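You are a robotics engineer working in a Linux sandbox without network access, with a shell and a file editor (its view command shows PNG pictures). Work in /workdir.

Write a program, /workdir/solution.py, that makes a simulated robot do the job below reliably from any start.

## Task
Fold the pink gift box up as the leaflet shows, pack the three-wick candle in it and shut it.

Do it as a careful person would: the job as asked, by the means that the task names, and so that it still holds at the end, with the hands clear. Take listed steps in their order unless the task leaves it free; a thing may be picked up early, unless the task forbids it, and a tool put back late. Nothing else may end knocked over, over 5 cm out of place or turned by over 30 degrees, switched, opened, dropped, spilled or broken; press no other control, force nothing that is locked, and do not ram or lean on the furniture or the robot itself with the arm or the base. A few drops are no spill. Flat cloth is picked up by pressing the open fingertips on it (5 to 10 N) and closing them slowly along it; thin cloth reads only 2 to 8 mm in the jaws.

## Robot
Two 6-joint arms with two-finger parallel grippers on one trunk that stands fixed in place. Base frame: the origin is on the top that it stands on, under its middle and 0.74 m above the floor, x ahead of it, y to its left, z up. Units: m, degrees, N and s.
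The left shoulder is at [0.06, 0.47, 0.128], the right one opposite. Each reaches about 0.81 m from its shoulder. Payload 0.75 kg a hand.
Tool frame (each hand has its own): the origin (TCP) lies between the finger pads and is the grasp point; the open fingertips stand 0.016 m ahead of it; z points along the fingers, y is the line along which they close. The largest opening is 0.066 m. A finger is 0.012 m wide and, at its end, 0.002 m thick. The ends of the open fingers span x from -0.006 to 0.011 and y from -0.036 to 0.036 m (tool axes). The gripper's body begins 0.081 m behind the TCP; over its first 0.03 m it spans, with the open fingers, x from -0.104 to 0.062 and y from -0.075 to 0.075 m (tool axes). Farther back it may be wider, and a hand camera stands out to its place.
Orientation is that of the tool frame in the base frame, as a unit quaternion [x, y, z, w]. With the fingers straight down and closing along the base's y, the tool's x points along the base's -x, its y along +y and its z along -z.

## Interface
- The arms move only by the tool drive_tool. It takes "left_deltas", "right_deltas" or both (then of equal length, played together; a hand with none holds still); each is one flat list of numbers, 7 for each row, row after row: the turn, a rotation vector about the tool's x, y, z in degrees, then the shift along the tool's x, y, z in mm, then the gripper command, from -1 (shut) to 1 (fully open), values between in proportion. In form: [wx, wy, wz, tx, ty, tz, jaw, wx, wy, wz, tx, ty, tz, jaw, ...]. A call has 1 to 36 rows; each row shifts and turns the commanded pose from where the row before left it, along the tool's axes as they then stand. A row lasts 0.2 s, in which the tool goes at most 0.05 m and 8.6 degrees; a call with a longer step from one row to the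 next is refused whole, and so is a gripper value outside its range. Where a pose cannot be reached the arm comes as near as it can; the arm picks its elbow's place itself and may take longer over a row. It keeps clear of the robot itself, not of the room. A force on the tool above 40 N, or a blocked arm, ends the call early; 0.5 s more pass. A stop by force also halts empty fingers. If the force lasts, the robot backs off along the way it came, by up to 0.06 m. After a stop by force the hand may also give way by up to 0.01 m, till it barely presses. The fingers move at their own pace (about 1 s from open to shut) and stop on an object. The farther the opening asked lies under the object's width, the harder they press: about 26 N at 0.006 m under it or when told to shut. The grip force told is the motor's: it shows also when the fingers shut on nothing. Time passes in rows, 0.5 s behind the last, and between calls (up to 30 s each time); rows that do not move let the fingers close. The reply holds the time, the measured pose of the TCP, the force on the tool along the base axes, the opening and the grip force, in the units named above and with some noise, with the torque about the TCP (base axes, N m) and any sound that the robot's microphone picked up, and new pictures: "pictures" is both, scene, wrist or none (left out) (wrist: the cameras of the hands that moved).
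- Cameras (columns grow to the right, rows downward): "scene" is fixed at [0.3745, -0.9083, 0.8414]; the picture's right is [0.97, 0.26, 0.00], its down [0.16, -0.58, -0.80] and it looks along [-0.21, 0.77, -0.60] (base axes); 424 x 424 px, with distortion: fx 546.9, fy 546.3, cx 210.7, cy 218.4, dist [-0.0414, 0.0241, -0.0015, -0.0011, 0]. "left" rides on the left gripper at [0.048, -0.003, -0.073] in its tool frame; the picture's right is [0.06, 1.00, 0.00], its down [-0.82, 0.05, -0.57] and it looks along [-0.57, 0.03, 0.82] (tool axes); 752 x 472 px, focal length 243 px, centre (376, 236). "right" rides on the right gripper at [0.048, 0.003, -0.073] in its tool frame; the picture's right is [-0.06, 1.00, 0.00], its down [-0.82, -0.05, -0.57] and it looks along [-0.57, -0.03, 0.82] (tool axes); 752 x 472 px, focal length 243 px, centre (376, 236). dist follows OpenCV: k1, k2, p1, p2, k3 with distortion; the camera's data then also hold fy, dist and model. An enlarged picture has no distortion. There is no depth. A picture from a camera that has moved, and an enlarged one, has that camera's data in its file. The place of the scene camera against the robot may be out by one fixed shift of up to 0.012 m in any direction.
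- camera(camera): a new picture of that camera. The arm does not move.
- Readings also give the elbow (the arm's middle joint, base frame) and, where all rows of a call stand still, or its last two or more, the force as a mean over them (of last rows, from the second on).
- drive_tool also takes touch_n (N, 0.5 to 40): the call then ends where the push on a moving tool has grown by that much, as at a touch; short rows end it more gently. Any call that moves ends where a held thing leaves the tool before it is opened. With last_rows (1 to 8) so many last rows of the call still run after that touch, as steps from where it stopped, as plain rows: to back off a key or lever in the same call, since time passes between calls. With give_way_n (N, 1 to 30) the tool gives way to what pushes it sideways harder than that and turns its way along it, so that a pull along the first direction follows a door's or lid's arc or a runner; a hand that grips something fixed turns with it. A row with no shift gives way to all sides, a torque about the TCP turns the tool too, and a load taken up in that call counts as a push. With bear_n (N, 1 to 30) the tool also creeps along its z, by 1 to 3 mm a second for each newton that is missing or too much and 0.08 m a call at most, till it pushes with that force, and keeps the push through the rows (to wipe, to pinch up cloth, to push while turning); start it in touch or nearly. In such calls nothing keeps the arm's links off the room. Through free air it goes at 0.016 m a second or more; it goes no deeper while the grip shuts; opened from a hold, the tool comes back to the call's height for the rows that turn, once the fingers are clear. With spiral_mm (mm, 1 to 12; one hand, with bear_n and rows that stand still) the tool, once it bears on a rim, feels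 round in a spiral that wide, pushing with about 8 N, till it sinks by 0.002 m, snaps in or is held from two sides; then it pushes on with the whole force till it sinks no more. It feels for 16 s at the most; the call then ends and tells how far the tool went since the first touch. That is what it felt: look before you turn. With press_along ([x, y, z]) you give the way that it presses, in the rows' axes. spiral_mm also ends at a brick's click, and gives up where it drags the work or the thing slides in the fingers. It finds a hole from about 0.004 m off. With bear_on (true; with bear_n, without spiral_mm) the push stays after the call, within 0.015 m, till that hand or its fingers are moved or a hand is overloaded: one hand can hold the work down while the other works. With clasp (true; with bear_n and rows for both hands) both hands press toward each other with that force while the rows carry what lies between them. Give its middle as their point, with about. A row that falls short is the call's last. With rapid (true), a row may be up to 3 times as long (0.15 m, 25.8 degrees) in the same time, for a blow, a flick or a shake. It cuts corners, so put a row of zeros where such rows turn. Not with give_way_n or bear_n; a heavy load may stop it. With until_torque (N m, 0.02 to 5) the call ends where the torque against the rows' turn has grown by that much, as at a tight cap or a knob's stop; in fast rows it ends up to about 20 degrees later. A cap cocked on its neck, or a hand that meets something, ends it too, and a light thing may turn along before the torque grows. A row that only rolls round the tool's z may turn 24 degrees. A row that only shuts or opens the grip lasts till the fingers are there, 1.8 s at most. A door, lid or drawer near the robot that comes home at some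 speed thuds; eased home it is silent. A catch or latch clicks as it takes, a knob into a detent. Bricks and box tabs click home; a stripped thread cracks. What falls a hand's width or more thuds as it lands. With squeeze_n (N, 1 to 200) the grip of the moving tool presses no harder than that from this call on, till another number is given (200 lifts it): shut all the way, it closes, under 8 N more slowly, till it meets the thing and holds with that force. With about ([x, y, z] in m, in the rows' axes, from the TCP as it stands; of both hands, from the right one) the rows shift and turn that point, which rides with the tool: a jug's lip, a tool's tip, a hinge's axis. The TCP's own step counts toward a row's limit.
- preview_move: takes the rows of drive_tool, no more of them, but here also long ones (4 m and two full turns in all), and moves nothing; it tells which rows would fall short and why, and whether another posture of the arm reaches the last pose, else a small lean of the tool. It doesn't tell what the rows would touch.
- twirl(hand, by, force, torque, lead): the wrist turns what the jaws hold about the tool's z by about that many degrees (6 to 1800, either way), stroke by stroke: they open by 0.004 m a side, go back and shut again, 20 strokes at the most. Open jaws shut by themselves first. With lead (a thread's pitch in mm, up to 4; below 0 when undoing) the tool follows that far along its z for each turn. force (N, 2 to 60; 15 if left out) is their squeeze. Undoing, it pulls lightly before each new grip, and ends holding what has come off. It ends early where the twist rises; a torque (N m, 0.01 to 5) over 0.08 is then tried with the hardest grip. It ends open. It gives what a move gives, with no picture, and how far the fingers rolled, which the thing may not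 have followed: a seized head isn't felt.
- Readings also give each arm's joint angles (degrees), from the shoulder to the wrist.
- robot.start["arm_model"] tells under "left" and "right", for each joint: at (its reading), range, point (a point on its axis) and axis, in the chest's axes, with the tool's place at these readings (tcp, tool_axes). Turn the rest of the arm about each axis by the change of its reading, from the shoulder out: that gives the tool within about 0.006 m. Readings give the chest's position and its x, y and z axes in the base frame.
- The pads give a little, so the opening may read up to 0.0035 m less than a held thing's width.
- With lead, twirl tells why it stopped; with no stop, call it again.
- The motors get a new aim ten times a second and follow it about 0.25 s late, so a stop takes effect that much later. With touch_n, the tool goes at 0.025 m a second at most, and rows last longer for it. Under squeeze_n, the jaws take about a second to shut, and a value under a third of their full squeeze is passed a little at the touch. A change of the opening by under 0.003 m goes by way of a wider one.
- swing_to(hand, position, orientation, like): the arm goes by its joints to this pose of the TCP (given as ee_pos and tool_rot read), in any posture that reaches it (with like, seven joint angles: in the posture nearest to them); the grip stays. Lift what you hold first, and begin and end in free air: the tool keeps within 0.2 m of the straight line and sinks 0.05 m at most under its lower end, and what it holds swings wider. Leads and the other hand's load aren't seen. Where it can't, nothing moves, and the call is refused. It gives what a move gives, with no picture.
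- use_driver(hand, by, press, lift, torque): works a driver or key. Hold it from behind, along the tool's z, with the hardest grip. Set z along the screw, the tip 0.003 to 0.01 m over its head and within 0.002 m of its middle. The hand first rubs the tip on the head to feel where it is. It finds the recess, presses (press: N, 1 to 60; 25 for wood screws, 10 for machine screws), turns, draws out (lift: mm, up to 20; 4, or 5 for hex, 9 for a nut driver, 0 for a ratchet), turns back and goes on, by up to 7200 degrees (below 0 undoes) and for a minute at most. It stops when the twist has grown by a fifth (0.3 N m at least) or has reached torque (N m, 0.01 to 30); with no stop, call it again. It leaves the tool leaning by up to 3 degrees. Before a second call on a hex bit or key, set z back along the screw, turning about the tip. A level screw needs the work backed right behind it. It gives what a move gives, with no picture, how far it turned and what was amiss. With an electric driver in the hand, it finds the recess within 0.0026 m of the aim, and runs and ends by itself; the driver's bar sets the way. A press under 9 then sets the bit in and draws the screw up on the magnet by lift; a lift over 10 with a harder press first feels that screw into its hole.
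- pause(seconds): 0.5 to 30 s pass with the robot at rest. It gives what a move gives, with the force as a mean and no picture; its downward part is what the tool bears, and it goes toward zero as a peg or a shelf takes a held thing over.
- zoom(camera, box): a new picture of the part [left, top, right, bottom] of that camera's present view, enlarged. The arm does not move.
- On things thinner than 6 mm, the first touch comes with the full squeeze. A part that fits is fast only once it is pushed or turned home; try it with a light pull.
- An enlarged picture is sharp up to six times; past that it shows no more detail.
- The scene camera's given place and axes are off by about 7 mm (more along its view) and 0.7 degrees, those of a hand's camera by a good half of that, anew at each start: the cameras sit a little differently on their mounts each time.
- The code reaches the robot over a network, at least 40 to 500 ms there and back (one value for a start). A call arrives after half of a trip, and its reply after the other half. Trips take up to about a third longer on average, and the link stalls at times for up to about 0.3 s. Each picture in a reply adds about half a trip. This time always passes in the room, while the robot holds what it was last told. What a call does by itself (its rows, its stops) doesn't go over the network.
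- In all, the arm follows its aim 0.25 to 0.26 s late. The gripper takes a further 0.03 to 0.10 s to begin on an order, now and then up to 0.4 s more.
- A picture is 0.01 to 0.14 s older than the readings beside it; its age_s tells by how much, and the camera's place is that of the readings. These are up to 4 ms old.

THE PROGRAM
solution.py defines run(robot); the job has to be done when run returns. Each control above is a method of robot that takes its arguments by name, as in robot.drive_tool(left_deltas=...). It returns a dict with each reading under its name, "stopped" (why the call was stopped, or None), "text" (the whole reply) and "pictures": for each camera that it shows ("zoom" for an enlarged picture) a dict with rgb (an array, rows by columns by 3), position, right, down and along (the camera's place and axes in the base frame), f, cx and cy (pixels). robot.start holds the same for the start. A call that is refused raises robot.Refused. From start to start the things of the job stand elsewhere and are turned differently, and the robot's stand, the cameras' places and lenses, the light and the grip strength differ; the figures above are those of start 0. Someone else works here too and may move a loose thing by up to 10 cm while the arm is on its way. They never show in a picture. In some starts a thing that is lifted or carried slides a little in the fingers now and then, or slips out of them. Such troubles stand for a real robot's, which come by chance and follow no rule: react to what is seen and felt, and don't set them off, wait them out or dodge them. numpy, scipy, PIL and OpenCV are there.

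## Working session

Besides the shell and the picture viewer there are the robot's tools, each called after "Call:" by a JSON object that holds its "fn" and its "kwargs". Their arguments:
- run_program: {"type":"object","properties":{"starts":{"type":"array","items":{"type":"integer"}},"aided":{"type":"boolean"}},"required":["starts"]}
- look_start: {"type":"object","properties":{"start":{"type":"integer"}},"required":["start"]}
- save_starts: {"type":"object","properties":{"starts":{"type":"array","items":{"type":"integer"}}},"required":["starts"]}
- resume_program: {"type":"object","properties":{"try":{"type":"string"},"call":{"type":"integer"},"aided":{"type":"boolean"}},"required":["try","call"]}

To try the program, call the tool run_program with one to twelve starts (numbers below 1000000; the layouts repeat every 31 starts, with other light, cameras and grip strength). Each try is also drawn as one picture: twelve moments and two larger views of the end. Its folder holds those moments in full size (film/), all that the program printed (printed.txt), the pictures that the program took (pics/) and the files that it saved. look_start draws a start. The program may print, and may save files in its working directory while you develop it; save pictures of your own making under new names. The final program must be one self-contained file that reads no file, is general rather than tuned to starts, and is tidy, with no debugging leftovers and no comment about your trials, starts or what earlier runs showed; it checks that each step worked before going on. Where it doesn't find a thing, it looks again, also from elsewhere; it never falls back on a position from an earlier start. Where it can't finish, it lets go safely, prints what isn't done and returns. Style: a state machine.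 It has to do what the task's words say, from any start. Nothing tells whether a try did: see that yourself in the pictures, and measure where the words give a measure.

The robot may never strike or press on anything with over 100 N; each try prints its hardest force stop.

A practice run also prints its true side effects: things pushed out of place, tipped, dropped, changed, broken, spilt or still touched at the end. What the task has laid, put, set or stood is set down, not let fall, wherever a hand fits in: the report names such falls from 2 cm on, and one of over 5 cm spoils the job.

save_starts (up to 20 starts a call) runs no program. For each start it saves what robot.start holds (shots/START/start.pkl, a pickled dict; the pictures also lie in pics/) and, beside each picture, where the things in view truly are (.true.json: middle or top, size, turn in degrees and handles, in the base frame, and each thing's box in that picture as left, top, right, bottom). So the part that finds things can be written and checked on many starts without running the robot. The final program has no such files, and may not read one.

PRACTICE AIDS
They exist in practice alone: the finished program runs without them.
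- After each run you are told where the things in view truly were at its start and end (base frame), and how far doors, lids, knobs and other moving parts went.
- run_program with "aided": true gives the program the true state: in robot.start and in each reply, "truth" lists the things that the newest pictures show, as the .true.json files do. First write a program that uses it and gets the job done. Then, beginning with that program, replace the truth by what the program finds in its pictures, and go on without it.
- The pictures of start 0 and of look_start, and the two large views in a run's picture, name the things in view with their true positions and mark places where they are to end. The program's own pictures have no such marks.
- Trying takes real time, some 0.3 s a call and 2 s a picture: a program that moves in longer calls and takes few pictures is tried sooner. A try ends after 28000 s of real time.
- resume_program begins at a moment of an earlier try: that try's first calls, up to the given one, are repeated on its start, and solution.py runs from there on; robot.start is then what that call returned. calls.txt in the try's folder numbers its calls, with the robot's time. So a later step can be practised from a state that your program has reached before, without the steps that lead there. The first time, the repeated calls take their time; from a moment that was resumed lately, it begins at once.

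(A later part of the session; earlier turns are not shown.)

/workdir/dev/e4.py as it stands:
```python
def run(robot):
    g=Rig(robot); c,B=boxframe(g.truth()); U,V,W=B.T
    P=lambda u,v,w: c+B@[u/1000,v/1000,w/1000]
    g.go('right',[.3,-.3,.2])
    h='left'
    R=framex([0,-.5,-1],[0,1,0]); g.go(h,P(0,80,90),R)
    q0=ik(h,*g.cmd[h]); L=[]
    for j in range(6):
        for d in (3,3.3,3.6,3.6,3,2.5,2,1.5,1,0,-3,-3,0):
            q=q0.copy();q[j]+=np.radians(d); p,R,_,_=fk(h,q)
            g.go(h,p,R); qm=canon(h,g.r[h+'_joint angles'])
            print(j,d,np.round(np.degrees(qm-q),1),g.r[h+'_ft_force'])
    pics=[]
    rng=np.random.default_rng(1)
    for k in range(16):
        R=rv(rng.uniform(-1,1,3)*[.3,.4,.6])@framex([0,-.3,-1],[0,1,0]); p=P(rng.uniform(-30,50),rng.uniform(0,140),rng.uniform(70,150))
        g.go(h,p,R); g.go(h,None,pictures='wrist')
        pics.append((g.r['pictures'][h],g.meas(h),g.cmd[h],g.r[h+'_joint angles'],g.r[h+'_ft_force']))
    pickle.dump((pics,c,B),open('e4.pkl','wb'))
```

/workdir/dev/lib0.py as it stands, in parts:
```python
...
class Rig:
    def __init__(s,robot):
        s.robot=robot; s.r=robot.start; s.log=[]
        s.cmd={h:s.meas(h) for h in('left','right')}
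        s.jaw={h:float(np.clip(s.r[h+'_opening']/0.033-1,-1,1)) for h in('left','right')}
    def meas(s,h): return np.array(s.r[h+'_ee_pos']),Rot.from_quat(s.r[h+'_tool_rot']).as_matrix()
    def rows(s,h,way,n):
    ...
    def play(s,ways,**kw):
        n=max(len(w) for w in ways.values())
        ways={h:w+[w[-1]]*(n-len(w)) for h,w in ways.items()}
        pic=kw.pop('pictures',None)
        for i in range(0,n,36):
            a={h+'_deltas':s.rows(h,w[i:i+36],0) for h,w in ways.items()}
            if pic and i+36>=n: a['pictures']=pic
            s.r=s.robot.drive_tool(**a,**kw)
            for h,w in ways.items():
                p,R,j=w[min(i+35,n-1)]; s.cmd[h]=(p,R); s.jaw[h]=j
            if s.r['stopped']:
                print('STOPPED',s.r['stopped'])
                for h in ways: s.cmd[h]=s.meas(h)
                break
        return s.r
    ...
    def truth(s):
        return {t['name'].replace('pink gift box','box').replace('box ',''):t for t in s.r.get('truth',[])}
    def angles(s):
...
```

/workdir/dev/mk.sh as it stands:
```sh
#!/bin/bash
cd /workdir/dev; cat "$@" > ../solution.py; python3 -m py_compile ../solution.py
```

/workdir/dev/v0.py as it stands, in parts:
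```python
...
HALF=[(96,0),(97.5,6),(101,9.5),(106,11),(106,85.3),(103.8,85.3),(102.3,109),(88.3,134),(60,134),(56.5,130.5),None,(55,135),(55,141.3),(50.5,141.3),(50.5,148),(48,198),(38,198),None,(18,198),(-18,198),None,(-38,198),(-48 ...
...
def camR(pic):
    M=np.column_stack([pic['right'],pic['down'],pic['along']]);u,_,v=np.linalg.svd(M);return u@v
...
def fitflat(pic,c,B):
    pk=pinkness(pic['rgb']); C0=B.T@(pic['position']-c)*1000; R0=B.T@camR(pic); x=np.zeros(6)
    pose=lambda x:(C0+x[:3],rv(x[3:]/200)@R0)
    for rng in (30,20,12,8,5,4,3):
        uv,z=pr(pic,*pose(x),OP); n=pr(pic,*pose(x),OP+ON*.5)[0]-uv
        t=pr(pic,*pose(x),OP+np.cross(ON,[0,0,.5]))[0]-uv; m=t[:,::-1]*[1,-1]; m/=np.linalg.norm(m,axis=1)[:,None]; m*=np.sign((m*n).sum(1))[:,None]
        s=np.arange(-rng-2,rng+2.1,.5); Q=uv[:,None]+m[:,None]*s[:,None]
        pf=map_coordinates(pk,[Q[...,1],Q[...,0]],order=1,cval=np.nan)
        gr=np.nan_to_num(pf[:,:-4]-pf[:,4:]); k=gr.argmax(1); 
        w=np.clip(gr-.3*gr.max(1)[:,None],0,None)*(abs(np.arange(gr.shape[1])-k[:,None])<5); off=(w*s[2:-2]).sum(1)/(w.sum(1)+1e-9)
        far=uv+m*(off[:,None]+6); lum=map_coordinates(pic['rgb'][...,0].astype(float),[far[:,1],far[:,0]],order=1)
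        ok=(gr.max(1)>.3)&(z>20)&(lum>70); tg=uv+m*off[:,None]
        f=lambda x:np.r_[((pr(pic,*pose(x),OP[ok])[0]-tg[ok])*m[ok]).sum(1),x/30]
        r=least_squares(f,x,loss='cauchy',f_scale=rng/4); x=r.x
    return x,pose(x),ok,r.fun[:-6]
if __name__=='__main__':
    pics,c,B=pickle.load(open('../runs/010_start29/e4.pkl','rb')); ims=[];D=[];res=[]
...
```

```bash
cd /workdir/dev
cat > core.py <<'EOF'
import numpy as np, cv2, pickle
from scipy.spatial.transform import Rotation as Rot
from scipy.optimize import least_squares
from scipy.ndimage import map_coordinates
np.set_printoptions(precision=1,suppress=True,linewidth=170)
HANDS=('left','right'); SIDE={'left':1,'right':-1}
rad,deg=np.radians,np.degrees
_log=None
def log(*a):
    global _log
    if _log is None: _log=open('log.txt','w')
    print(*a,file=_log,flush=True)
def unit(v):
    v=np.asarray(v,float); return v/np.linalg.norm(v)
def rv(v): return cv2.Rodrigues(np.asarray(v,float))[0]
def rotvec(R): return Rot.from_matrix(R).as_rotvec()
def Rx(a): return rv([a,0,0])
def Ry(a): return rv([0,a,0])
def Rz(a): return rv([0,0,a])
def pose(R=np.eye(3),p=(0,0,0)):
    T=np.eye(4);T[:3,:3]=R;T[:3,3]=p;return T
def inv(T): return pose(T[:3,:3].T,-T[:3,:3].T@T[:3,3])
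def app(T,P): return np.asarray(P,float)@T[:3,:3].T+T[:3,3]
def framex(z,x):
    z=unit(z); x=np.asarray(x,float); x=unit(x-z*(x@z)); return np.column_stack([x,np.cross(z,x),z])
TOOL=np.array([[0,0,1.],[0,1,0],[-1,0,0]])
SH={h:np.array([60,470.*SIDE[h],128]) for h in HANDS}
def fk(h,q,full=False):
    R=Rz(q[0])@Ry(q[1]); e=SH[h]+R@[60,0,300]; R=R@Ry(q[2]-np.pi/2); w=e+R@[300,0,0]
    R=R@Rx(q[3])@Ry(q[4])@Rx(q[5]); T=pose(R@TOOL,w+R@[200,0,0])
    return (T,e,w) if full else T
def canon(h,a):
    s=-SIDE[h]; return rad([s*a[0],a[1],a[3],s*a[4],a[5],s*a[6]])
LO=rad([-175,-104,2,-175,-105,-175]);HI=rad([175,70,178,175,126,175])
def ik(h,T,near=None):
    R=T[:3,:3]; w=T[:3,3]-200*R[:,2]-SH[h]; hd=np.arctan2(w[1],w[0]); r=np.hypot(w[0],w[1]); L=np.hypot(60,300); a0=np.arctan2(60,300); d=min(np.hypot(r,w[2]),L+299.9)
    sh=np.arctan2(r,w[2])-np.arccos((L*L+d*d-9e4)/(2*L*d))-a0
    el=np.pi-np.arccos((L*L+9e4-d*d)/(2*L*300))+a0
    M=(Rz(hd)@Ry(sh+el-np.pi/2)).T@R@TOOL.T; out=[]
    for s in(1,-1):
        out.append(np.array([hd,sh,el,np.arctan2(s*M[1,0],-s*M[2,0]),s*np.arccos(np.clip(M[0,0],-1,1)),np.arctan2(s*M[0,1],s*M[0,2])]))
    return out[0] if near is None else min(out,key=lambda q:abs(q-near).sum())
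FRIC=rad([.2,1.15,.5,.3,.35,.3])
def between(A,Bm,t,at=(0,0,0)):
    R=A[:3,:3]@rv(rotvec(A[:3,:3].T@Bm[:3,:3])*t); p=app(A,at)*(1-t)+app(Bm,at)*t
    return pose(R,p-R@np.asarray(at,float))
class Rig:
    def __init__(s,robot):
        s.robot=robot; s.r=dict(robot.start)
        s.cmd={h:s.read(h) for h in HANDS}
        s.jaw={h:float(np.clip(s.r[h+'_opening']/0.033-1,-1,1)) for h in HANDS}
        s.dq={h:np.zeros(6) for h in HANDS}; s.sh={h:np.zeros(3) for h in HANDS}
        s.aim={h:s.q(h) for h in HANDS}; s.lead={h:np.zeros(6) for h in HANDS}
    def read(s,h): return pose(Rot.from_quat(s.r[h+'_tool_rot']).as_matrix(),np.array(s.r[h+'_ee_pos'])*1000)
    def q(s,h): return ik(h,s.read(h),canon(h,s.r[h+'_joint angles']))
    def true(s,h,q=None): return pose(p=s.sh[h])@fk(h,(s.q(h) if q is None else q)+s.dq[h])
    def want(s,h): return s.true(h,s.aim[h])
    def joints(s,h,T,near): return ik(h,pose(p=-s.sh[h])@T,near+s.dq[h])-s.dq[h]
    def call(s,name,**kw):
        r=getattr(s.robot,name)(**kw); s.r={**s.r,'stopped':None,**r}; return r
    def swing(s,h,T):
        q=s.joints(h,T,s.aim[h]); C=fk(h,q)
        s.call('swing_to',hand=h,position=list(C[:3,3]/1000),orientation=list(Rot.from_matrix(C[:3,:3]).as_quat()))
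        s.cmd[h]=C; s.aim[h]=q; s.lead[h][:]=0
    def play(s,ways,**kw):
        n=max(len(w) for w in ways.values()); ways={h:w+[w[-1]]*(n-len(w)) for h,w in ways.items()}
        pic=kw.pop('pictures',None)
        for i in range(0,n,36):
            a={}
            for h,w in ways.items():
                rows=[]
                for T,j in w[i:i+36]:
                    q=s.joints(h,T,s.aim[h]); s.lead[h]=np.clip(s.lead[h]+3*(q-s.aim[h]),-FRIC,FRIC); s.aim[h]=q
                    C=fk(h,q+s.lead[h]); D=inv(s.cmd[h])@C; s.cmd[h]=C; s.jaw[h]=j
                    rows+=[*deg(rotvec(D[:3,:3])),*D[:3,3],j]
                a[h+'_deltas']=[float(x) for x in rows]
            if pic and i+36>=n: a['pictures']=pic
            r=s.call('drive_tool',**a,**kw)
            if 'lick' in r['text'] or 'ound' in r['text']: log('SOUND',[l for l in r['text'].split('\n') if 'lick' in l or 'ound' in l])
            if r['stopped']:
                log('STOPPED',r['stopped'])
                for h in ways: s.cmd[h]=s.read(h); s.aim[h]=s.q(h); s.lead[h][:]=0
                break
        return s.r
    def path(s,h,Ts,j=None,step=25,turn=6):
        j=s.jaw[h] if j is None else j; A=s.want(h); out=[]
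        for T in Ts:
            n=max(1,int(np.ceil(max(np.linalg.norm(T[:3,3]-A[:3,3])/step,deg(np.linalg.norm(rotvec(A[:3,:3].T@T[:3,:3])))/turn))))
            out+=[(between(A,T,k/n),j) for k in range(1,n+1)]; A=T
        return out
    def go(s,h,T=None,j=None,step=25,turn=6,**kw):
        T=[s.want(h)] if T is None else T if isinstance(T,list) else [T]
        return s.play({h:s.path(h,T,j,step,turn)},**kw)
    def truth(s): return {t['name'].replace('pink gift box','box').replace('box ',''):t for t in s.r.get('truth',[])}
    def angles(s):
        T=s.truth(); return {k:t['now'] for k,t in T.items() if 'now' in t and abs(t['now'])>0.5},[T['box'][k] for k in('centre','yaw','tilt')] if 'box' in T else None
    def show(s,h,tag='',F=np.eye(4),at=(5,0,16)):
        p=app(inv(F)@s.true(h),at); w=app(inv(F)@s.want(h),at)
        log(tag,h[0],s.r['t'],'tip',p,'err',p-w,'F',np.array(s.r[h+'_ft_force']),*s.angles())
    def zoomat(g,P,half):
        if not hasattr(g,'scene'): g.scene=g.robot.start['pictures'].get('scene') or g.robot.camera(camera='scene')['pictures']['scene']
        pic=g.scene; d=np.array(P)/1000-pic['position']; z=d@pic['along']; u=pic['cx']+pic['f']*(d@pic['right'])/z; v=pic['cy']+pic['f']*(d@pic['down'])/z
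        h=min(half/1000*pic['f']/z,211);u=np.clip(u,h,423-h);v=np.clip(v,h,423-h)
        return g.call('zoom',camera='scene',box=[int(u-h),int(v-h),int(u+h),int(v+h)])['pictures']['zoom']
def boxframe(T):
    b=T['box']; return pose(Rz(rad(b['yaw']-90)),[b['centre'][0]*1000,b['centre'][1]*1000,0])
def at(R,tip,off=(5,0,16)): return pose(R,np.asarray(tip,float)-R@np.asarray(off,float))
def aimdir(az,el): return np.array([np.cos(rad(az))*np.cos(rad(el)),np.sin(rad(az))*np.cos(rad(el)),-np.sin(rad(el))])
def grip(az,el,roll=0):
    "fingers point to azimuth az, el below level; roll 0: own camera underneath, jaws close level"
    return framex(aimdir(az,el),aimdir(az,el+90))@Rz(rad(roll))
EOF
python3 - <<'EOF'
s=open('v0.py').read()
s=s[s.index('HALF='):s.index("if __name__")]
s+='''
def quickcal(g,F):
    out={}
    for h in HANDS:
        sg=SIDE[h]; D=[]
        g.swing(h,pose(grip(-90*sg,70),[230,230*sg,170]))
    for h in HANDS:
        sg=SIDE[h]; D=[]
        for k,(az,el,ro,p) in enumerate([(0,80,0,(0,130,120)),(25,60,30,(20,120,100)),(-25,60,-20,(-20,100,90)),(0,50,0,(0,70,80)),(0,90,-25,(10,140,110))]):
            g.go(h,F@pose(grip((-90+az)*sg,el,ro*sg),np.array(p)*[1,sg,1])); g.go(h,pictures='wrist'); pic=g.r['pictures'][h]
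            x,(C,Rc),ok,r=fitflat(pic,F[:3,3]/1000,F[:3,:3]); log(h,ok.sum(),np.median(abs(r)),x)
            if ok.sum()>80 and np.median(abs(r))<.6: D.append((F@pose(Rc,C),inv(g.read(h))@pose(camR(pic),pic['position']*1000),g.q(h)))
            pickle.dump((pic,g.read(h)),open(f'fing_{h}.pkl','wb'))
        def res(x):
            o=[]
            for Tw,M,q in D:
                T=pose(p=x[12:15])@fk(h,q+rad(x[:6]))@pose(rv(rad(x[9:12])),x[6:9])@M
                o+=[*(T[:3,3]-Tw[:3,3]),*(3*deg(rotvec(T[:3,:3]@Tw[:3,:3].T)))]
            return np.r_[o,x[:6]/3,x[6:9]/2,x[9:12]/.4,x[12:15]/3]
        r=least_squares(res,np.zeros(15)); log(h,r.x,r.fun[:-15].reshape(-1,6).std(0))
        g.go(h,pose(grip(-90*sg,70),[230,230*sg,170]))
        g.dq[h]=rad(r.x[:6]); g.sh[h]=r.x[12:15]
'''
open('qc.py','w').write(s)
EOF
cat > e5.py <<'EOF'
def run(robot):
    g=Rig(robot); F=boxframe(g.truth()); quickcal(g,F)
    log([(list(map(float,g.dq[h])),list(map(float,g.sh[h]))) for h in HANDS]); g.call('camera',camera='scene')
    Rh=grip(90,48)
    g.go('right',F@at(Rh,(0,-20,40)),1)
    for z in(15,8,3,-2,-8,-14):
        g.go('right',F@at(Rh,(0,-20,z))); g.show('right',z,F)
    R=grip(-90,40,-90); off=(5,-33.5*np.sign(R[2,1]),16); log(R,deg(ik('left',F@at(R,(0,210,40),off))))
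    g.go('left',F@at(R,(0,212,50),off),1)
    for z in(15,8,3,0,-3):
        g.go('left',F@at(R,(0,212,z),off)); g.show('left',z,F,off)
    for v in(200,196,192,188):
        g.go('left',F@at(R,(0,v,-1),off),step=4); g.show('left',v,F,off)
    for a in(3,6,10,15,20,30,40):
        g.go('left',F@at(R,(0,88+100*np.cos(rad(a)),100*np.sin(rad(a))),off),step=4); g.show('left',a,F,off)
    g.zoomat(app(F,(0,100,30)),130)
    g.go('left',F@at(R,(0,230,60),off),pictures='both'); g.show('left','free',F,off)
EOF
./mk.sh core.py qc.py e5.py
```

```text
(no output)
```

Call:
{"fn": "run_program", "kwargs": {"starts": [29], "aided": true}}

```text
start 29: the program ran to its end; ended at 77 s after 51 calls; force stops 4, the hardest at 46 N; side effects: gift mailer is still touched; picture: runs/011_start29/film.png
truly, at the start (base frame, m): pink gift box middle [0.222, -0.014, 0.002], turned 89.0 degrees; three-wick candle middle [0.108, 0.269, 0.017], turned 28.0 degrees; pink gift box inside top [0.218, -0.014, 0.003], turned 89.0 degrees; pink gift box left front ear middle [0.3, -0.123, 0.002], turned to -0.0 degrees (shut 90.0, open 0.0); pink gift box front wall middle [0.302, -0.014, 0.002], turned to 0.0 degrees (shut 90.0, open 0.0); pink gift box left outer wall middle [0.22, -0.129, 0.002], turned to -0.0 degrees (shut 90.0, open 0.0); pink gift box left wall top middle [0.22, -0.158, 0.002], turned to 0.0 degrees (shut 90.0, open 0.0); pink gift box right front ear middle [0.302, 0.094, 0.002], turned to -0.0 degrees (shut 90.0, open 0.0); pink gift box left inner wall middle [0.22, -0.188, 0.002], turned to 0.0 degrees (shut 90.0, open 0.0); pink gift box left back ear middle [0.141, -0.121, 0.002], turned to 0.0 degrees (shut 90.0, open 0.0); pink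 gift box right outer wall middle [0.223, 0.101, 0.002], turned to -0.0 degrees (shut 90.0, open 0.0); pink gift box back wall middle [0.141, -0.013, 0.002], turned to -0.0 degrees (shut 90.0, open 0.0); pink gift box right inner wall middle [0.223, 0.161, 0.002], turned to 0.0 degrees (shut 90.0, open 0.0); pink gift box right wall top middle [0.223, 0.131, 0.002], turned to 0.0 degrees (shut 90.0, open 0.0); pink gift box right back ear middle [0.143, 0.096, 0.002], turned to 0.0 degrees (shut 90.0, open 0.0); pink gift box left lid wing middle [0.06, -0.108, 0.002], turned to 0.0 degrees (shut 90.0, open 0.0)
truly, at the end (base frame, m): pink gift box middle [0.224, -0.022, 0.002], turned 86.0 degrees; three-wick candle middle [0.108, 0.269, 0.017], turned 28.0 degrees; pink gift box inside top [0.22, -0.022, 0.003], turned 86.0 degrees; pink gift box back wall middle [0.144, -0.017, 0.002], turned to 0.0 degrees (shut 90.0, open 0.0); pink gift box front wall middle [0.304, -0.027, 0.002], turned to 0.2 degrees (shut 90.0, open 0.0); pink gift box left outer wall middle [0.217, -0.137, 0.002], turned to 0.0 degrees (shut 90.0, open 0.0); pink gift box right inner wall middle [0.235, 0.152, 0.002], turned to 0.2 degrees (shut 90.0, open 0.0); pink gift box left back ear middle [0.138, -0.125, 0.002], turned to 0.0 degrees (shut 90.0, open 0.0); pink gift box right wall top middle [0.233, 0.122, 0.002], turned to 0.2 degrees (shut 90.0, open 0.0); pink gift box left front ear middle [0.296, -0.135, 0.002], turned to 0.0 degrees (shut 90.0, open 0.0); pink gift box right outer wall middle [0.231, 0.093, 0.002], turned to 0.0 degrees (shut 90.0, open 0.0); pink gift box left wall top middle [0.215, -0.167, 0.002], turned to -0.0 degrees (shut 90.0, open 0.0); pink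 gift box right back ear middle [0.152, 0.091, 0.002], turned to 0.0 degrees (shut 90.0, open 0.0); pink gift box right front ear middle [0.31, 0.081, 0.002], turned to 0.0 degrees (shut 90.0, open 0.0); pink gift box lid middle [0.065, -0.012, 0.002], turned to -0.0 degrees (shut 90.0, open 0.0); pink gift box left inner wall middle [0.213, -0.196, 0.002], turned to -0.0 degrees (shut 90.0, open 0.0)
truly, parts that move: pink gift box left front ear turns from 90 (shut) to 0 (open) degrees: -0 at the start, -0 to -0 on the way, 0 at the end; pink gift box front wall turns from 90 (shut) to 0 (open) degrees: 0 at the start, 0 to 0.2 on the way, 0.2 at the end; pink gift box left outer wall turns from 90 (shut) to 0 (open) degrees: -0 at the start, -0 to 0.4 on the way, 0 at the end; pink gift box left wall top turns from 90 (shut) to 0 (open) degrees: 0 at the start, 0 to 0 on the way, -0 at the end; pink gift box right front ear turns from 90 (shut) to 0 (open) degrees: -0 at the start, -0 to -0 on the way, 0 at the end; pink gift box left inner wall turns from 90 (shut) to 0 (open) degrees: 0 at the start, 0 to 0 on the way, -0 at the end; pink gift box left back ear turns from 90 (shut) to 0 (open) degrees: 0 at the start, 0 to 0 on the way, 0 at the end; pink gift box right outer wall turns from 90 (shut) to 0 (open) degrees: -0 at the start, -0 to 0.3 on the way, 0 at the end
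```

```bash
cd /workdir; cat $(ls -d runs/* | tail -1)/log.txt | sed 's/  */ /g'
```

```text
left 252 0.29444716077060257 [12.2 7.3 3.9 8.5 12.2 2.5]
left 197 0.14043198304109214 [10.8 7. -0.3 7.7 12.7 3. ]
left 203 0.222980326113624 [11.4 4.5 3.4 4.2 14.9 -2.7]
left 126 0.13451915201526077 [ 9.6 2.7 1.8 0.7 15.3 -3.5]
left 234 0.24545942155549716 [12.3 6.9 6.2 8.8 11.9 3.6]
left [ 1.3 1. -1.2 -1.4 4.2 0.5 -0.2 1.2 -1.9 0.5 -0.3 0. 7.5 1. 1.3] [0.5 0.4 0.7 0.8 0.5 0.3]
right 240 0.3054167211607811 [-2.6 0.5 -0.8 0.5 -1.8 2.9]
right 170 0.14782150848153397 [-4.2 1.1 -2. 0. -3.8 1.7]
right 190 0.28048368957936237 [-2.8 -0. -0.7 0.9 -2.9 1.9]
right 117 0.11969666512871 [-3.6 0.6 -1.3 0.2 -3.9 0.7]
right 206 0.2587890126187954 [-2.7 1. -0.7 0.3 -0.6 3.1]
right [-0. -0.3 0.3 -0. -0.3 -0.9 0. 1.5 -0.1 0.3 0.1 -0. -1.7 1.4 -1.4] [0.6 0.4 0.4 0.1 0.5 0.2]
[([0.022193405253939133, 0.017989953355183434, -0.02026441995961002, -0.023615359311933464, 0.07305809729250522, 0.008681289706940603], [7.465488218432993, 0.9968872958661006, 1.2944366502437241]), ([-7.013759325273188e-05, -0.0044219444762627815, 0.004529422513432847, -3.0871760639957016e-05, -0.004572442083969664, -0.015071139386375757], [-1.7400301036712853, 1.3781511594955012, -1.357109258697194])]
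15 r 44.5 tip [ -3. -24.4 4.2] err [ -3. -4.4 -10.8] F [ 1.8 -0.9 7.8] {} [[0.222, -0.013, 0.002], 89.0, 0]
8 r 45.6 tip [ -2.3 -21.3 4.2] err [-2.3 -1.3 -3.8] F [ 0.4 -4.1 15.1] {} [[0.222, -0.01, 0.002], 89.0, 0]
3 r 46.5 tip [ -1.7 -20. 4. ] err [-1.7 -0. 1. ] F [ 1. -4.7 16.3] {} [[0.223, -0.009, 0.002], 89.0, 0]
-2 r 47.5 tip [ -1.1 -18.3 4.1] err [-1.1 1.7 6.1] F [-2.5 -6.1 20. ] {} [[0.224, -0.007, 0.002], 89.0, 0]
-8 r 48.5 tip [ -0.2 -16.5 4.2] err [-0.2 3.5 12.2] F [ -4.3 -12.4 26.5] {} [[0.224, -0.005, 0.002], 89.0, 0]
-14 r 49.5 tip [ 0.4 -14.3 4. ] err [ 0.4 5.7 18. ] F [ -4.9 -15.1 32.2] {} [[0.225, -0.003, 0.002], 88.0, 0]
[[-1. 0. 0. ]
 [-0. 0.6 -0.8]
 [-0. -0.8 -0.6]] [-36.9 -7.1 146.8 -83.2 38.7 32.9]
15 l 55.0 tip [ -3.3 213.7 9.3] err [-3.3 1.7 -5.7] F [ 2.9 -1.7 4.4] {} [[0.225, -0.003, 0.002], 88.0, 0]
8 l 56.0 tip [ -4. 214.1 2.4] err [-4. 2.1 -5.6] F [1.7 1.2 7.8] {} [[0.225, -0.002, 0.002], 88.0, 0]
3 l 57.0 tip [ -3.8 213.9 2.2] err [-3.8 1.9 -0.8] F [-3.3 12.3 24.1] {} [[0.225, -0.002, 0.002], 88.0, 0]
0 l 58.0 tip [ -3.7 213.8 1.8] err [-3.7 1.8 1.8] F [-7. 21. 32.8] {} [[0.225, -0.002, 0.002], 88.0, 0]
STOPPED stopped in row 1 (left hand): the force on the tool passed its limit at 46 N (the readings are from after the stop); the commanded pose is now the measured one
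-3 l 59.1 tip [ -3.5 213.7 2.3] err [0. 0. 0.] F [-1.4 0.4 1.3] {} [[0.225, -0.002, 0.002], 88.0, 0]
STOPPED stopped in row 3 (left hand): the force on the tool passed its limit at 43 N (the readings are from after the stop); the commanded pose is now the measured one
200 l 60.4 tip [ -1.9 211.3 2.2] err [0. 0. 0.] F [ 2. -0.9 -2.1] {} [[0.225, -0.002, 0.002], 88.0, 0]
STOPPED stopped in row 4 (left hand): the force on the tool passed its limit at 40 N (the readings are from after the stop); the commanded pose is now the measured one
196 l 62.0 tip [ -0.1 207.4 2.4] err [0. 0. 0.] F [ 0.6 -3.3 -0.1] {} [[0.226, -0.004, 0.002], 88.0, 0]
STOPPED stopped in row 5 (left hand): the force on the tool passed its limit at 40 N (the readings are from after the stop); the commanded pose is now the measured one
192 l 63.8 tip [ 2.3 198.6 2.3] err [0. 0. 0.] F [-1.6 -2.8 0.7] {} [[0.225, -0.013, 0.002], 87.0, 0]
188 l 65.1 tip [ 4.7 190.2 1.7] err [4.7 2.2 2.7] F [-7.6 21.3 17.3] {} [[0.224, -0.021, 0.002], 86.0, 0]
3 l 66.4 tip [ 1.8 190.4 5.9] err [1.8 2.5 0.7] F [ 2.1 0.5 -6.9] {} [[0.224, -0.022, 0.002], 86.0, 0]
6 l 67.6 tip [ 0.4 189. 11.7] err [0.4 1.5 1.3] F [ 0.3 2.2 -8.1] {} [[0.224, -0.022, 0.002], 86.0, 0]
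10 l 68.8 tip [ 0.7 188.3 17.4] err [ 0.7 1.9 -0. ] F [ 0.4 2.2 -8.5] {} [[0.224, -0.022, 0.002], 86.0, 0]
15 l 70.2 tip [ -0.2 187.3 26.2] err [-0.2 2.7 0.3] F [ 0.1 3. -7. ] {} [[0.224, -0.022, 0.002], 86.0, 0]
20 l 71.6 tip [ 0.8 183.7 34.6] err [0.8 1.8 0.4] F [ 2.9 1.8 -7.4] {} [[0.224, -0.022, 0.002], 86.0, 0]
30 l 73.4 tip [ -0.4 177.9 50.1] err [-0.4 3.3 0.1] F [ 1.1 2.4 -7. ] {} [[0.224, -0.022, 0.002], 86.0, 0]
40 l 75.2 tip [ -0.1 168.5 63.2] err [-0.1 3.9 -1.1] F [ 0.8 1.2 -7.7] {} [[0.224, -0.022, 0.002], 86.0, 0]
free l 77.1 tip [ -0.5 229.2 59.7] err [-0.5 -0.8 -0.3] F [ 6.6 -7.5 -2.9] {} [[0.224, -0.022, 0.002], 86.0, 0]
```

```bash
cd /workdir/dev; cat > e6.py <<'EOF'
def run(robot):
    g=Rig(robot); F=boxframe(g.truth()); D=[]
    rng=np.random.default_rng(0)
    for h in HANDS:
        g.swing(h,pose(grip(-90*SIDE[h],70),[230,230*SIDE[h],170])); log([l for l in g.r['text'].split('\n') if ':' not in l[:22] or 'top' in l])
        log(deg(g.q(h)-g.aim[h])); 
        for k in range(2):
            g.call('drive_tool',**{h+'_deltas':[0,0,0,0,0,0,1]*3}); log(deg(g.q(h)-g.aim[h]))
    for k in range(30):
        ways={}
        for h in HANDS:
            T=pose(grip(-90*SIDE[h]+rng.uniform(-25,25),rng.uniform(50,85),rng.uniform(-30,30)),np.array([230,230*SIDE[h],150])+rng.uniform(-50,50,3))
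            ways[h]=g.path(h,[T])
        g.play(ways)
        a={h:(g.q(h),g.aim[h].copy(),g.lead[h].copy(),g.r[h+'_ft_force'],g.r[h+'_torque']) for h in HANDS}
        g.call('pause',seconds=1.0)
        b={h:(g.q(h),g.aim[h].copy(),g.lead[h].copy(),g.r[h+'_mean force'],g.r[h+'_torque']) for h in HANDS}
        D.append((a,b))
    pickle.dump(D,open('e6.pkl','wb'))
EOF
./mk.sh core.py e6.py
cat > t.py <<'EOF'
exec(open('core.py').read())
import glob
np.set_printoptions(precision=2)
D=pickle.load(open(sorted(glob.glob('../runs/*/e6.pkl'))[-1],'rb'))
def jac(h,q):
    T=fk(h,q);return np.array([np.r_[(fk(h,q+1e-5*d)[:3,3]-T[:3,3])/1000,rotvec(fk(h,q+1e-5*d)[:3,:3]@T[:3,:3].T)]/1e-5 for d in np.eye(6)]).T
for h in HANDS:
  for k in(0,1):
    E=np.array([deg(d[k][h][1]+d[k][h][2]-d[k][h][0]) for d in D]);L=np.array([deg(d[k][h][2]) for d in D]);tau=np.array([-jac(h,d[k][h][0]).T@np.r_[d[k][h][3],d[k][h][4]] for d in D])
    for j in range(6):
        a=np.polyfit(L[:,j]/deg(FRIC[j]),E[:,j],1);b=np.polyfit(E[:,j],tau[:,j],1)
        print(h,k,j,'fric,offset',a,np.std(E[:,j]-np.polyval(a,L[:,j]/deg(FRIC[j]))).round(2),'K(Nm/deg),c',b,np.std(tau[:,j]-np.polyval(b,E[:,j])).round(2),'tau',np.polyfit(L[:,j]/deg(FRIC[j]),tau[:,j],1))
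EOF
```

```text
(no output)
```

Call:
{"fn": "run_program", "kwargs": {"starts": [29], "aided": true}}

```text
start 29: the program ran to its end; ended at 131 s after 66 calls; force stops 0; side effects: none; picture: runs/012_start29/film.png
truly, at the start (base frame, m): pink gift box middle [0.222, -0.014, 0.002], turned 89.0 degrees; three-wick candle middle [0.108, 0.269, 0.017], turned 28.0 degrees; pink gift box inside top [0.218, -0.014, 0.003], turned 89.0 degrees; pink gift box left front ear middle [0.3, -0.123, 0.002], turned to -0.0 degrees (shut 90.0, open 0.0); pink gift box front wall middle [0.302, -0.014, 0.002], turned to 0.0 degrees (shut 90.0, open 0.0); pink gift box left outer wall middle [0.22, -0.129, 0.002], turned to -0.0 degrees (shut 90.0, open 0.0); pink gift box left wall top middle [0.22, -0.158, 0.002], turned to 0.0 degrees (shut 90.0, open 0.0); pink gift box right front ear middle [0.302, 0.094, 0.002], turned to -0.0 degrees (shut 90.0, open 0.0); pink gift box left inner wall middle [0.22, -0.188, 0.002], turned to 0.0 degrees (shut 90.0, open 0.0); pink gift box left back ear middle [0.141, -0.121, 0.002], turned to 0.0 degrees (shut 90.0, open 0.0); pink gift box right outer wall middle [0.223, 0.101, 0.002], turned to -0.0 degrees (shut 90.0, open 0.0); pink gift box back wall middle [0.141, -0.013, 0.002], turned to -0.0 degrees (shut 90.0, open 0.0); pink gift box right inner wall middle [0.223, 0.161, 0.002], turned to 0.0 degrees (shut 90.0, open 0.0); pink gift box right wall top middle [0.223, 0.131, 0.002], turned to 0.0 degrees (shut 90.0, open 0.0); pink gift box right back ear middle [0.143, 0.096, 0.002], turned to 0.0 degrees (shut 90.0, open 0.0); pink gift box left lid wing middle [0.06, -0.108, 0.002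], turned to 0.0 degrees (shut 90.0, open 0.0)
truly, at the end (base frame, m): pink gift box middle [0.222, -0.014, 0.002], turned 89.0 degrees; three-wick candle middle [0.108, 0.269, 0.017], turned 28.0 degrees; pink gift box inside top [0.218, -0.014, 0.003], turned 89.0 degrees; pink gift box left inner wall middle [0.22, -0.188, 0.002], turned to 0.0 degrees (shut 90.0, open 0.0); pink gift box left wall top middle [0.22, -0.158, 0.002], turned to 0.0 degrees (shut 90.0, open 0.0); pink gift box left front ear middle [0.3, -0.123, 0.002], turned to -0.0 degrees (shut 90.0, open 0.0); pink gift box left outer wall middle [0.22, -0.129, 0.002], turned to -0.0 degrees (shut 90.0, open 0.0); pink gift box right inner wall middle [0.223, 0.161, 0.002], turned to 0.0 degrees (shut 90.0, open 0.0); pink gift box right wall top middle [0.223, 0.131, 0.002], turned to 0.0 degrees (shut 90.0, open 0.0); pink gift box left back ear middle [0.141, -0.121, 0.002], turned to 0.0 degrees (shut 90.0, open 0.0); pink gift box right outer wall middle [0.223, 0.101, 0.002], turned to -0.0 degrees (shut 90.0, open 0.0); pink gift box right back ear middle [0.143, 0.096, 0.002], turned to 0.0 degrees (shut 90.0, open 0.0); pink gift box right front ear middle [0.302, 0.094, 0.002], turned to -0.0 degrees (shut 90.0, open 0.0); pink gift box front wall middle [0.302, -0.014, 0.002], turned to 0.0 degrees (shut 90.0, open 0.0); pink gift box right lid wing middle [0.062, 0.084, 0.002], turned to 0.0 degrees (shut 90.0, open 0.0); pink gift box left lid wing middle [0.06, -0.108, 0.002], turned to 0.0 degrees (shut 90.0, open 0.0)
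truly, parts that move: pink gift box left front ear turns from 90 (shut) to 0 (open) degrees: -0 at the start, -0 to -0 on the way, -0 at the end; pink gift box front wall turns from 90 (shut) to 0 (open) degrees: 0 at the start, 0 to 0 on the way, 0 at the end; pink gift box left outer wall turns from 90 (shut) to 0 (open) degrees: -0 at the start, -0 to -0 on the way, -0 at the end; pink gift box left wall top turns from 90 (shut) to 0 (open) degrees: 0 at the start, 0 to 0 on the way, 0 at the end; pink gift box right front ear turns from 90 (shut) to 0 (open) degrees: -0 at the start, -0 to -0 on the way, -0 at the end; pink gift box left inner wall turns from 90 (shut) to 0 (open) degrees: 0 at the start, 0 to 0 on the way, 0 at the end; pink gift box left back ear turns from 90 (shut) to 0 (open) degrees: 0 at the start, 0 to 0 on the way, 0 at the end; pink gift box right outer wall turns from 90 (shut) to 0 (open) degrees: -0 at the start, -0 to -0 on the way, -0 at the end
```

```bash
cd /workdir; cat $(ls -d runs/* | tail -1)/log.txt | sed 's/  */ /g'; cd dev; python3 t.py
```

```text
[]
[-0.2 1.3 -0.2 0.3 0.3 -0.5]
[-0.3 1.2 -0. 0.5 0.1 -0.6]
[-0.3 1.2 0. 0.5 0.1 -0.6]
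[]
[ 0.2 1.5 -0.1 -0.3 0.2 0.3]
[ 0.2 1.4 0. -0.3 0.1 0.2]
[ 0.2 1.4 0.1 -0.3 0.1 0.3]
left 0 0 fric,offset [ 0.17 -0.02] 0.31 K(Nm/deg),c [0.83 0.05] 0.43 tau [0.42 0.1 ]
left 0 1 fric,offset [ 0.55 -0.53] 0.25 K(Nm/deg),c [-0.26 -0.27] 0.99 tau [-0.18 -0.14]
left 0 2 fric,offset [ 0.52 -0.27] 0.22 K(Nm/deg),c [5.54 1.34] 1.53 tau [ 3.44 -0.16]
left 0 3 fric,offset [ 0.14 -0.09] 0.26 K(Nm/deg),c [-0.02 -0.08] 0.32 tau [-0.05 -0.08]
left 0 4 fric,offset [ 0.26 -0.13] 0.21 K(Nm/deg),c [-1.31 -0.23] 1.53 tau [-0.52 -0.07]
left 0 5 fric,offset [ 0.24 -0.07] 0.47 K(Nm/deg),c [ 0.03 -0.02] 0.04 tau [ 0.02 -0.03]
left 1 0 fric,offset [0.12 0.01] 0.29 K(Nm/deg),c [0.73 0.  ] 0.45 tau [0.39 0.07]
left 1 1 fric,offset [ 0.5  -0.52] 0.22 K(Nm/deg),c [-0.2  -0.28] 0.84 tau [-0.14 -0.17]
left 1 2 fric,offset [ 0.4  -0.28] 0.21 K(Nm/deg),c [6.06 1.54] 1.58 tau [ 3.1  -0.15]
left 1 3 fric,offset [ 0.09 -0.1 ] 0.26 K(Nm/deg),c [ 0.28 -0.03] 0.25 tau [-0.03 -0.07]
left 1 4 fric,offset [ 0.21 -0.11] 0.22 K(Nm/deg),c [-1.38 -0.18] 1.43 tau [-0.49 -0.04]
left 1 5 fric,offset [ 0.18 -0.05] 0.48 K(Nm/deg),c [ 0.   -0.01] 0.04 tau [ 0.01 -0.01]
right 0 0 fric,offset [0.13 0.03] 0.24 K(Nm/deg),c [0.18 0.13] 0.42 tau [0.15 0.11]
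right 0 1 fric,offset [ 0.7  -0.69] 0.27 K(Nm/deg),c [ 0.19 -0.03] 0.91 tau [ 0.08 -0.16]
right 0 2 fric,offset [ 0.42 -0.37] 0.29 K(Nm/deg),c [4.81 1.48] 1.99 tau [ 3.03 -0.36]
right 0 3 fric,offset [0.16 0.17] 0.17 K(Nm/deg),c [-0.39  0.11] 0.29 tau [-0.09  0.04]
right 0 4 fric,offset [0.29 0.04] 0.27 K(Nm/deg),c [-0.32 -0.04] 1.68 tau [-0.25 -0.08]
right 0 5 fric,offset [0.21 0.01] 0.35 K(Nm/deg),c [0.06 0.01] 0.04 tau [0.02 0.01]
right 1 0 fric,offset [0.06 0.06] 0.22 K(Nm/deg),c [0.05 0.08] 0.41 tau [0.14 0.05]
right 1 1 fric,offset [ 0.61 -0.66] 0.28 K(Nm/deg),c [0.19 0.01] 0.81 tau [ 0.08 -0.1 ]
right 1 2 fric,offset [ 0.3  -0.37] 0.28 K(Nm/deg),c [4.71 1.54] 2.25 tau [ 2.82 -0.31]
right 1 3 fric,offset [0.12 0.18] 0.15 K(Nm/deg),c [-0.35  0.09] 0.25 tau [-0.07  0.03]
right 1 4 fric,offset [0.23 0.04] 0.25 K(Nm/deg),c [ 0.13 -0.05] 1.61 tau [-0.23 -0.09]
right 1 5 fric,offset [0.18 0.02] 0.29 K(Nm/deg),c [0.07 0.02] 0.04 tau [0.02 0.02]
```

```bash
cd /workdir/dev
python3 - <<'EOF'
s=open('core.py').read()
s=s.replace("FRIC=rad([.2,1.15,.5,.3,.35,.3])","""FRIC=rad([.15,.65,.45,.15,.28,.2]); SAG=rad([0,-.6,-.3,0,0,0]); K=np.array([43,265,227,10.4,37,10.4])
def jac(h,q,off):
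    p=app(fk(h,q),off); return np.array([(app(fk(h,q+1e-4*d),off)-p)*10 for d in np.eye(6)]).T
""")
s=s.replace("for T,j in w[i:i+36]:","for T,j,f,off in w[i:i+36]:")
s=s.replace("C=fk(h,q+s.lead[h]);","s.force[h]=f; s.off[h]=off; C=fk(h,q+s.lead[h]+SAG+jac(h,q,off).T@f/K);")
s=s.replace("s.aim={h:","s.force={h:np.zeros(3) for h in HANDS}; s.off={h:(5,0,16) for h in HANDS}; s.aim={h:")
s=s.replace("s.aim[h]=s.q(h); s.lead[h][:]=0","s.aim[h]=s.q(h); s.lead[h][:]=0; s.force[h]=np.zeros(3)")
s=s.replace("""    def path(s,h,Ts,j=None,step=25,turn=6):
        j=s.jaw[h] if j is None else j; A=s.want(h); out=[]
        for T in Ts:""","""    def path(s,h,Ts,j=None,step=25,turn=6,f=(0,0,0),off=None):
        j=s.jaw[h] if j is None else j; A=s.want(h); out=[]; f0=s.force[h]; off=s.off[h] if off is None else off
        fs=f if isinstance(f,list) else [f]*len(Ts)
        for T,f in zip(Ts,fs):
            f=np.array(f,float)""")
s=s.replace("n=max(1,int(np.ceil(max(np.linalg.norm(T","n=max(1,int(np.ceil(max(np.linalg.norm(f-f0)/2.5,np.linalg.norm(T")
s=s.replace("out+=[(between(A,T,k/n),j) for k in range(1,n+1)]; A=T","out+=[(between(A,T,k/n,off),j,f0+(f-f0)*k/n,off) for k in range(1,n+1)]; A=T; f0=f")
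s=s.replace("step=25,turn=6,**kw):","step=25,turn=6,f=(0,0,0),off=None,**kw):").replace("s.path(h,T,j,step,turn)","s.path(h,T,j,step,turn,f,off)")
s=s.replace("""    def show(s,h,tag='',F=np.eye(4),at=(5,0,16)):
""","""    def felt(s,h):
        q=s.q(h); tau=K*(ik(h,s.cmd[h],q)-q-SAG); w=1/(K*FRIC+.03)
        return np.linalg.lstsq(jac(h,q,s.off[h]).T*w[:,None],tau*w,rcond=None)[0]
    def show(s,h,tag='',F=np.eye(4),at=None):
        at=s.off[h] if at is None else at
""").replace("'F',np.array(s.r[h+'_ft_force'])","'F',F[:3,:3].T@s.felt(h)")
open('core.py','w').write(s)
EOF
cat > c29.py <<'EOF'
CAL29=[([0.022193405253939133, 0.017989953355183434, -0.02026441995961002, -0.023615359311933464, 0.07305809729250522, 0.008681289706940603], [7.465488218432993, 0.9968872958661006, 1.2944366502437241]), ([-7.013759325273188e-05, -0.0044219444762627815, 0.004529422513432847, -3.0871760639957016e-05, -0.004572442083969664, -0.015071139386375757], [-1.7400301036712853, 1.3781511594955012, -1.357109258697194])]
def setup(robot,home=True):
    g=Rig(robot)
    for h,(a,b) in zip(HANDS,CAL29): g.dq[h]=np.array(a); g.sh[h]=np.array(b)
    if home:
        for h in HANDS: g.swing(h,pose(grip(-90*SIDE[h],70),[230,230*SIDE[h],170]))
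    return g
def hold(g,h,F,R,uv,jaw=1,N=8):
    g.go(h,F@at(R,(*uv,40)),jaw,off=(5,0,16)); g.go(h,F@at(R,(*uv,3)),step=10); g.show(h,'down',F)
    g.go(h,f=(0,0,-N)); g.show(h,'hold',F)
EOF
cat > e5.py <<'EOF'
def run(robot):
    g=setup(robot); F=boxframe(g.truth()); B=F[:3,:3]
    hold(g,'right',F,grip(90,48),(0,-20),N=10)
    R=grip(-90,40,-90); off=(5,-33.5*np.sign(R[2,1]),16)
    g.go('left',F@at(R,(0,212,50),off),1,off=off)
    for z in(10,1):
        g.go('left',F@at(R,(0,208,z),off),step=10); g.show('left',z,F)
    for v,f in((200,0),(198,-2),(198,-4),(198,-6)):
        g.go('left',F@at(R,(0,v,1),off),step=4,f=B@[0,f,-1]); g.show('left',v,F)
    for a in(2,4,6,10,15,20,30,40):
        d=np.array([0,np.cos(rad(a)),np.sin(rad(a))])
        g.go('left',F@at(R,[0,88,1]+110*d,off),step=4,f=B@d*-6); g.show('left',a,F)
    g.zoomat(app(F,(0,100,30)),130)
    g.go('left',F@at(R,(0,230,60),off),pictures='both'); g.show('left','free',F)
EOF
./mk.sh core.py c29.py e5.py; cat > /workdir/dev/lg.sh <<'EOF'
#!/bin/bash
cd /workdir; d=$(ls -d runs/* | tail -1); cat $d/log.txt | sed 's/  */ /g; s/\[ /[/g'; tail -5 $d/printed.txt
EOF
chmod +x lg.sh
```

```text
(no output)
```

Call:
{"fn": "run_program", "kwargs": {"starts": [29], "aided": true}}

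```text
start 29: the program ran to its end; ended at 34 s after 22 calls; force stops 0; side effects: gift mailer is still touched; picture: runs/013_start29/film.png
truly, at the start (base frame, m): pink gift box middle [0.222, -0.014, 0.002], turned 89.0 degrees; three-wick candle middle [0.108, 0.269, 0.017], turned 28.0 degrees; pink gift box inside top [0.218, -0.014, 0.003], turned 89.0 degrees; pink gift box left front ear middle [0.3, -0.123, 0.002], turned to -0.0 degrees (shut 90.0, open 0.0); pink gift box front wall middle [0.302, -0.014, 0.002], turned to 0.0 degrees (shut 90.0, open 0.0); pink gift box left outer wall middle [0.22, -0.129, 0.002], turned to -0.0 degrees (shut 90.0, open 0.0); pink gift box left wall top middle [0.22, -0.158, 0.002], turned to 0.0 degrees (shut 90.0, open 0.0); pink gift box right front ear middle [0.302, 0.094, 0.002], turned to -0.0 degrees (shut 90.0, open 0.0); pink gift box left inner wall middle [0.22, -0.188, 0.002], turned to 0.0 degrees (shut 90.0, open 0.0); pink gift box left back ear middle [0.141, -0.121, 0.002], turned to 0.0 degrees (shut 90.0, open 0.0); pink gift box right outer wall middle [0.223, 0.101, 0.002], turned to -0.0 degrees (shut 90.0, open 0.0); pink gift box back wall middle [0.141, -0.013, 0.002], turned to -0.0 degrees (shut 90.0, open 0.0); pink gift box right inner wall middle [0.223, 0.161, 0.002], turned to 0.0 degrees (shut 90.0, open 0.0); pink gift box right wall top middle [0.223, 0.131, 0.002], turned to 0.0 degrees (shut 90.0, open 0.0); pink gift box right back ear middle [0.143, 0.096, 0.002], turned to 0.0 degrees (shut 90.0, open 0.0); pink gift box left lid wing middle [0.06, -0.108, 0.002], turned to 0.0 degrees (shut 90.0, open 0.0)
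truly, at the end (base frame, m): pink gift box middle [0.222, -0.014, 0.002], turned 89.0 degrees; three-wick candle middle [0.108, 0.269, 0.017], turned 28.0 degrees; pink gift box inside top [0.218, -0.014, 0.003], turned 89.0 degrees; pink gift box front wall middle [0.302, -0.015, 0.002], turned to 0.0 degrees (shut 90.0, open 0.0); pink gift box back wall middle [0.141, -0.013, 0.002], turned to 0.0 degrees (shut 90.0, open 0.0); pink gift box left outer wall middle [0.221, -0.129, 0.002], turned to 0.0 degrees (shut 90.0, open 0.0); pink gift box right inner wall middle [0.224, 0.16, 0.002], turned to -0.5 degrees (shut 90.0, open 0.0); pink gift box left back ear middle [0.142, -0.122, 0.002], turned to 0.0 degrees (shut 90.0, open 0.0); pink gift box left front ear middle [0.3, -0.124, 0.002], turned to 0.0 degrees (shut 90.0, open 0.0); pink gift box left wall top middle [0.22, -0.159, 0.002], turned to -0.0 degrees (shut 90.0, open 0.0); pink gift box right wall top middle [0.223, 0.131, 0.002], turned to -0.5 degrees (shut 90.0, open 0.0); pink gift box right outer wall middle [0.223, 0.101, 0.002], turned to 0.5 degrees (shut 90.0, open 0.0); pink gift box left inner wall middle [0.22, -0.188, 0.002], turned to -0.0 degrees (shut 90.0, open 0.0); pink gift box right back ear middle [0.144, 0.095, 0.002], turned to 0.0 degrees (shut 90.0, open 0.0); pink gift box right front ear middle [0.302, 0.093, 0.002], turned to -0.0 degrees (shut 90.0, open 0.0); pink gift box lid middle [0.062, -0.013, 0.002], turned to -0.0 degrees (shut 90.0, open 0.0)
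truly, parts that move: pink gift box left front ear turns from 90 (shut) to 0 (open) degrees: -0 at the start, -0 to -0 on the way, 0 at the end; pink gift box front wall turns from 90 (shut) to 0 (open) degrees: 0 at the start, 0 to 0 on the way, 0 at the end; pink gift box left outer wall turns from 90 (shut) to 0 (open) degrees: -0 at the start, -0 to -0 on the way, 0 at the end; pink gift box left wall top turns from 90 (shut) to 0 (open) degrees: 0 at the start, 0 to 0 on the way, -0 at the end; pink gift box right front ear turns from 90 (shut) to 0 (open) degrees: -0 at the start, -0 to -0 on the way, -0 at the end; pink gift box left inner wall turns from 90 (shut) to 0 (open) degrees: 0 at the start, 0 to 0 on the way, -0 at the end; pink gift box left back ear turns from 90 (shut) to 0 (open) degrees: 0 at the start, 0 to 0 on the way, 0 at the end; pink gift box right outer wall turns from 90 (shut) to 0 (open) degrees: -0 at the start, -0 to 7.3 on the way, 0.5 at the end
```

```bash
/workdir/dev/lg.sh
```

```text
down r 8.8 tip [-0.5 -19.3 4.6] err [-0.5 0.7 1.6] F [1.3 3.9 -2.5] {} [[0.222, -0.012, 0.002], 89.0, 0]
hold r 10.3 tip [-0.5 -20. 4.3] err [-0.5 0. 1.3] F [0.9 2.3 -10.9] {} [[0.222, -0.013, 0.002], 89.0, 0]
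10 l 16.2 tip [1.9 208.5 9.9] err [1.9 0.5 -0.1] F [0.9 -2.6 -1.7] {} [[0.222, -0.013, 0.002], 89.0, 0]
1 l 17.2 tip [0.7 207.1 2.2] err [0.7 -0.9 1.2] F [0.2 -0.3 1.2] {} [[0.222, -0.013, 0.002], 89.0, 0]
200 l 18.6 tip [2.2 202.5 2.1] err [2.2 2.5 1.1] F [0.2 -3.8 -6.4] {} [[0.222, -0.013, 0.002], 89.0, 0]
198 l 19.7 tip [1.6 198. 2.2] err [1.6 -0. 1.2] F [1.5 -5.6 -5.3] {} [[0.222, -0.013, 0.002], 89.0, 0]
198 l 20.7 tip [1.7 197.6 2.2] err [1.7 -0.4 1.2] F [1.4 -7.2 -4.7] {} [[0.222, -0.013, 0.002], 89.0, 0]
198 l 21.6 tip [2.2 196.6 2.1] err [2.2 -1.4 1.1] F [0.3 -7.2 -3.6] {} [[0.222, -0.014, 0.002], 89.0, 0]
2 l 22.7 tip [2.4 196.7 2.8] err [2.4 -1.2 -2. ] F [-2.5 -2.5 1.5] {} [[0.222, -0.014, 0.002], 89.0, 0]
4 l 23.7 tip [2.4 196.1 8.7] err [2.4 -1.7 0.1] F [-2.2 -2.5 1. ] {'right inner wall': 3.8, 'right wall top': 3.1} [[0.222, -0.014, 0.002], 89.0, 0]
6 l 24.6 tip [2.1 195.2 13.6] err [2.1 -2.2 1.1] F [-1.9 -3.3 -1.2] {'right inner wall': 6.4, 'right wall top': 5.7} [[0.222, -0.014, 0.002], 89.0, 0]
10 l 25.9 tip [1.9 192.5 22.9] err [1.9 -3.8 2.8] F [-0.7 -4.7 -3.1] {'right inner wall': 11.5, 'right wall top': 10.7} [[0.222, -0.014, 0.002], 89.0, 0]
15 l 27.3 tip [-0.4 189.2 32.8] err [-0.4 -5. 3.3] F [0.2 -5.1 -4.9] {'right inner wall': 13.4, 'right wall top': 13.6, 'right outer wall': 2.4} [[0.222, -0.014, 0.002], 89.0, 0]
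20 l 28.7 tip [-2.1 186.8 40.7] err [-2.1 -4.5 2.1] F [-0.5 -3. -3.3] {'right inner wall': 12.3, 'right wall top': 12.7, 'right outer wall': 7.3} [[0.222, -0.014, 0.002], 89.0, 0]
30 l 30.5 tip [-8.7 178. 57.3] err [-8.7 -5.2 1.3] F [1.2 -0.4 1.6] {} [[0.222, -0.014, 0.002], 89.0, 0]
40 l 32.3 tip [-7.2 169.9 70. ] err [-7.2 -2.4 -1.7] F [0.5 -1.8 -2.3] {} [[0.222, -0.014, 0.002], 89.0, 0]
free l 34.1 tip [-1.2 229.7 62.9] err [-1.2 -0.3 2.9] F [1.4 0.8 3.3] {} [[0.222, -0.014, 0.002], 89.0, 0]
```

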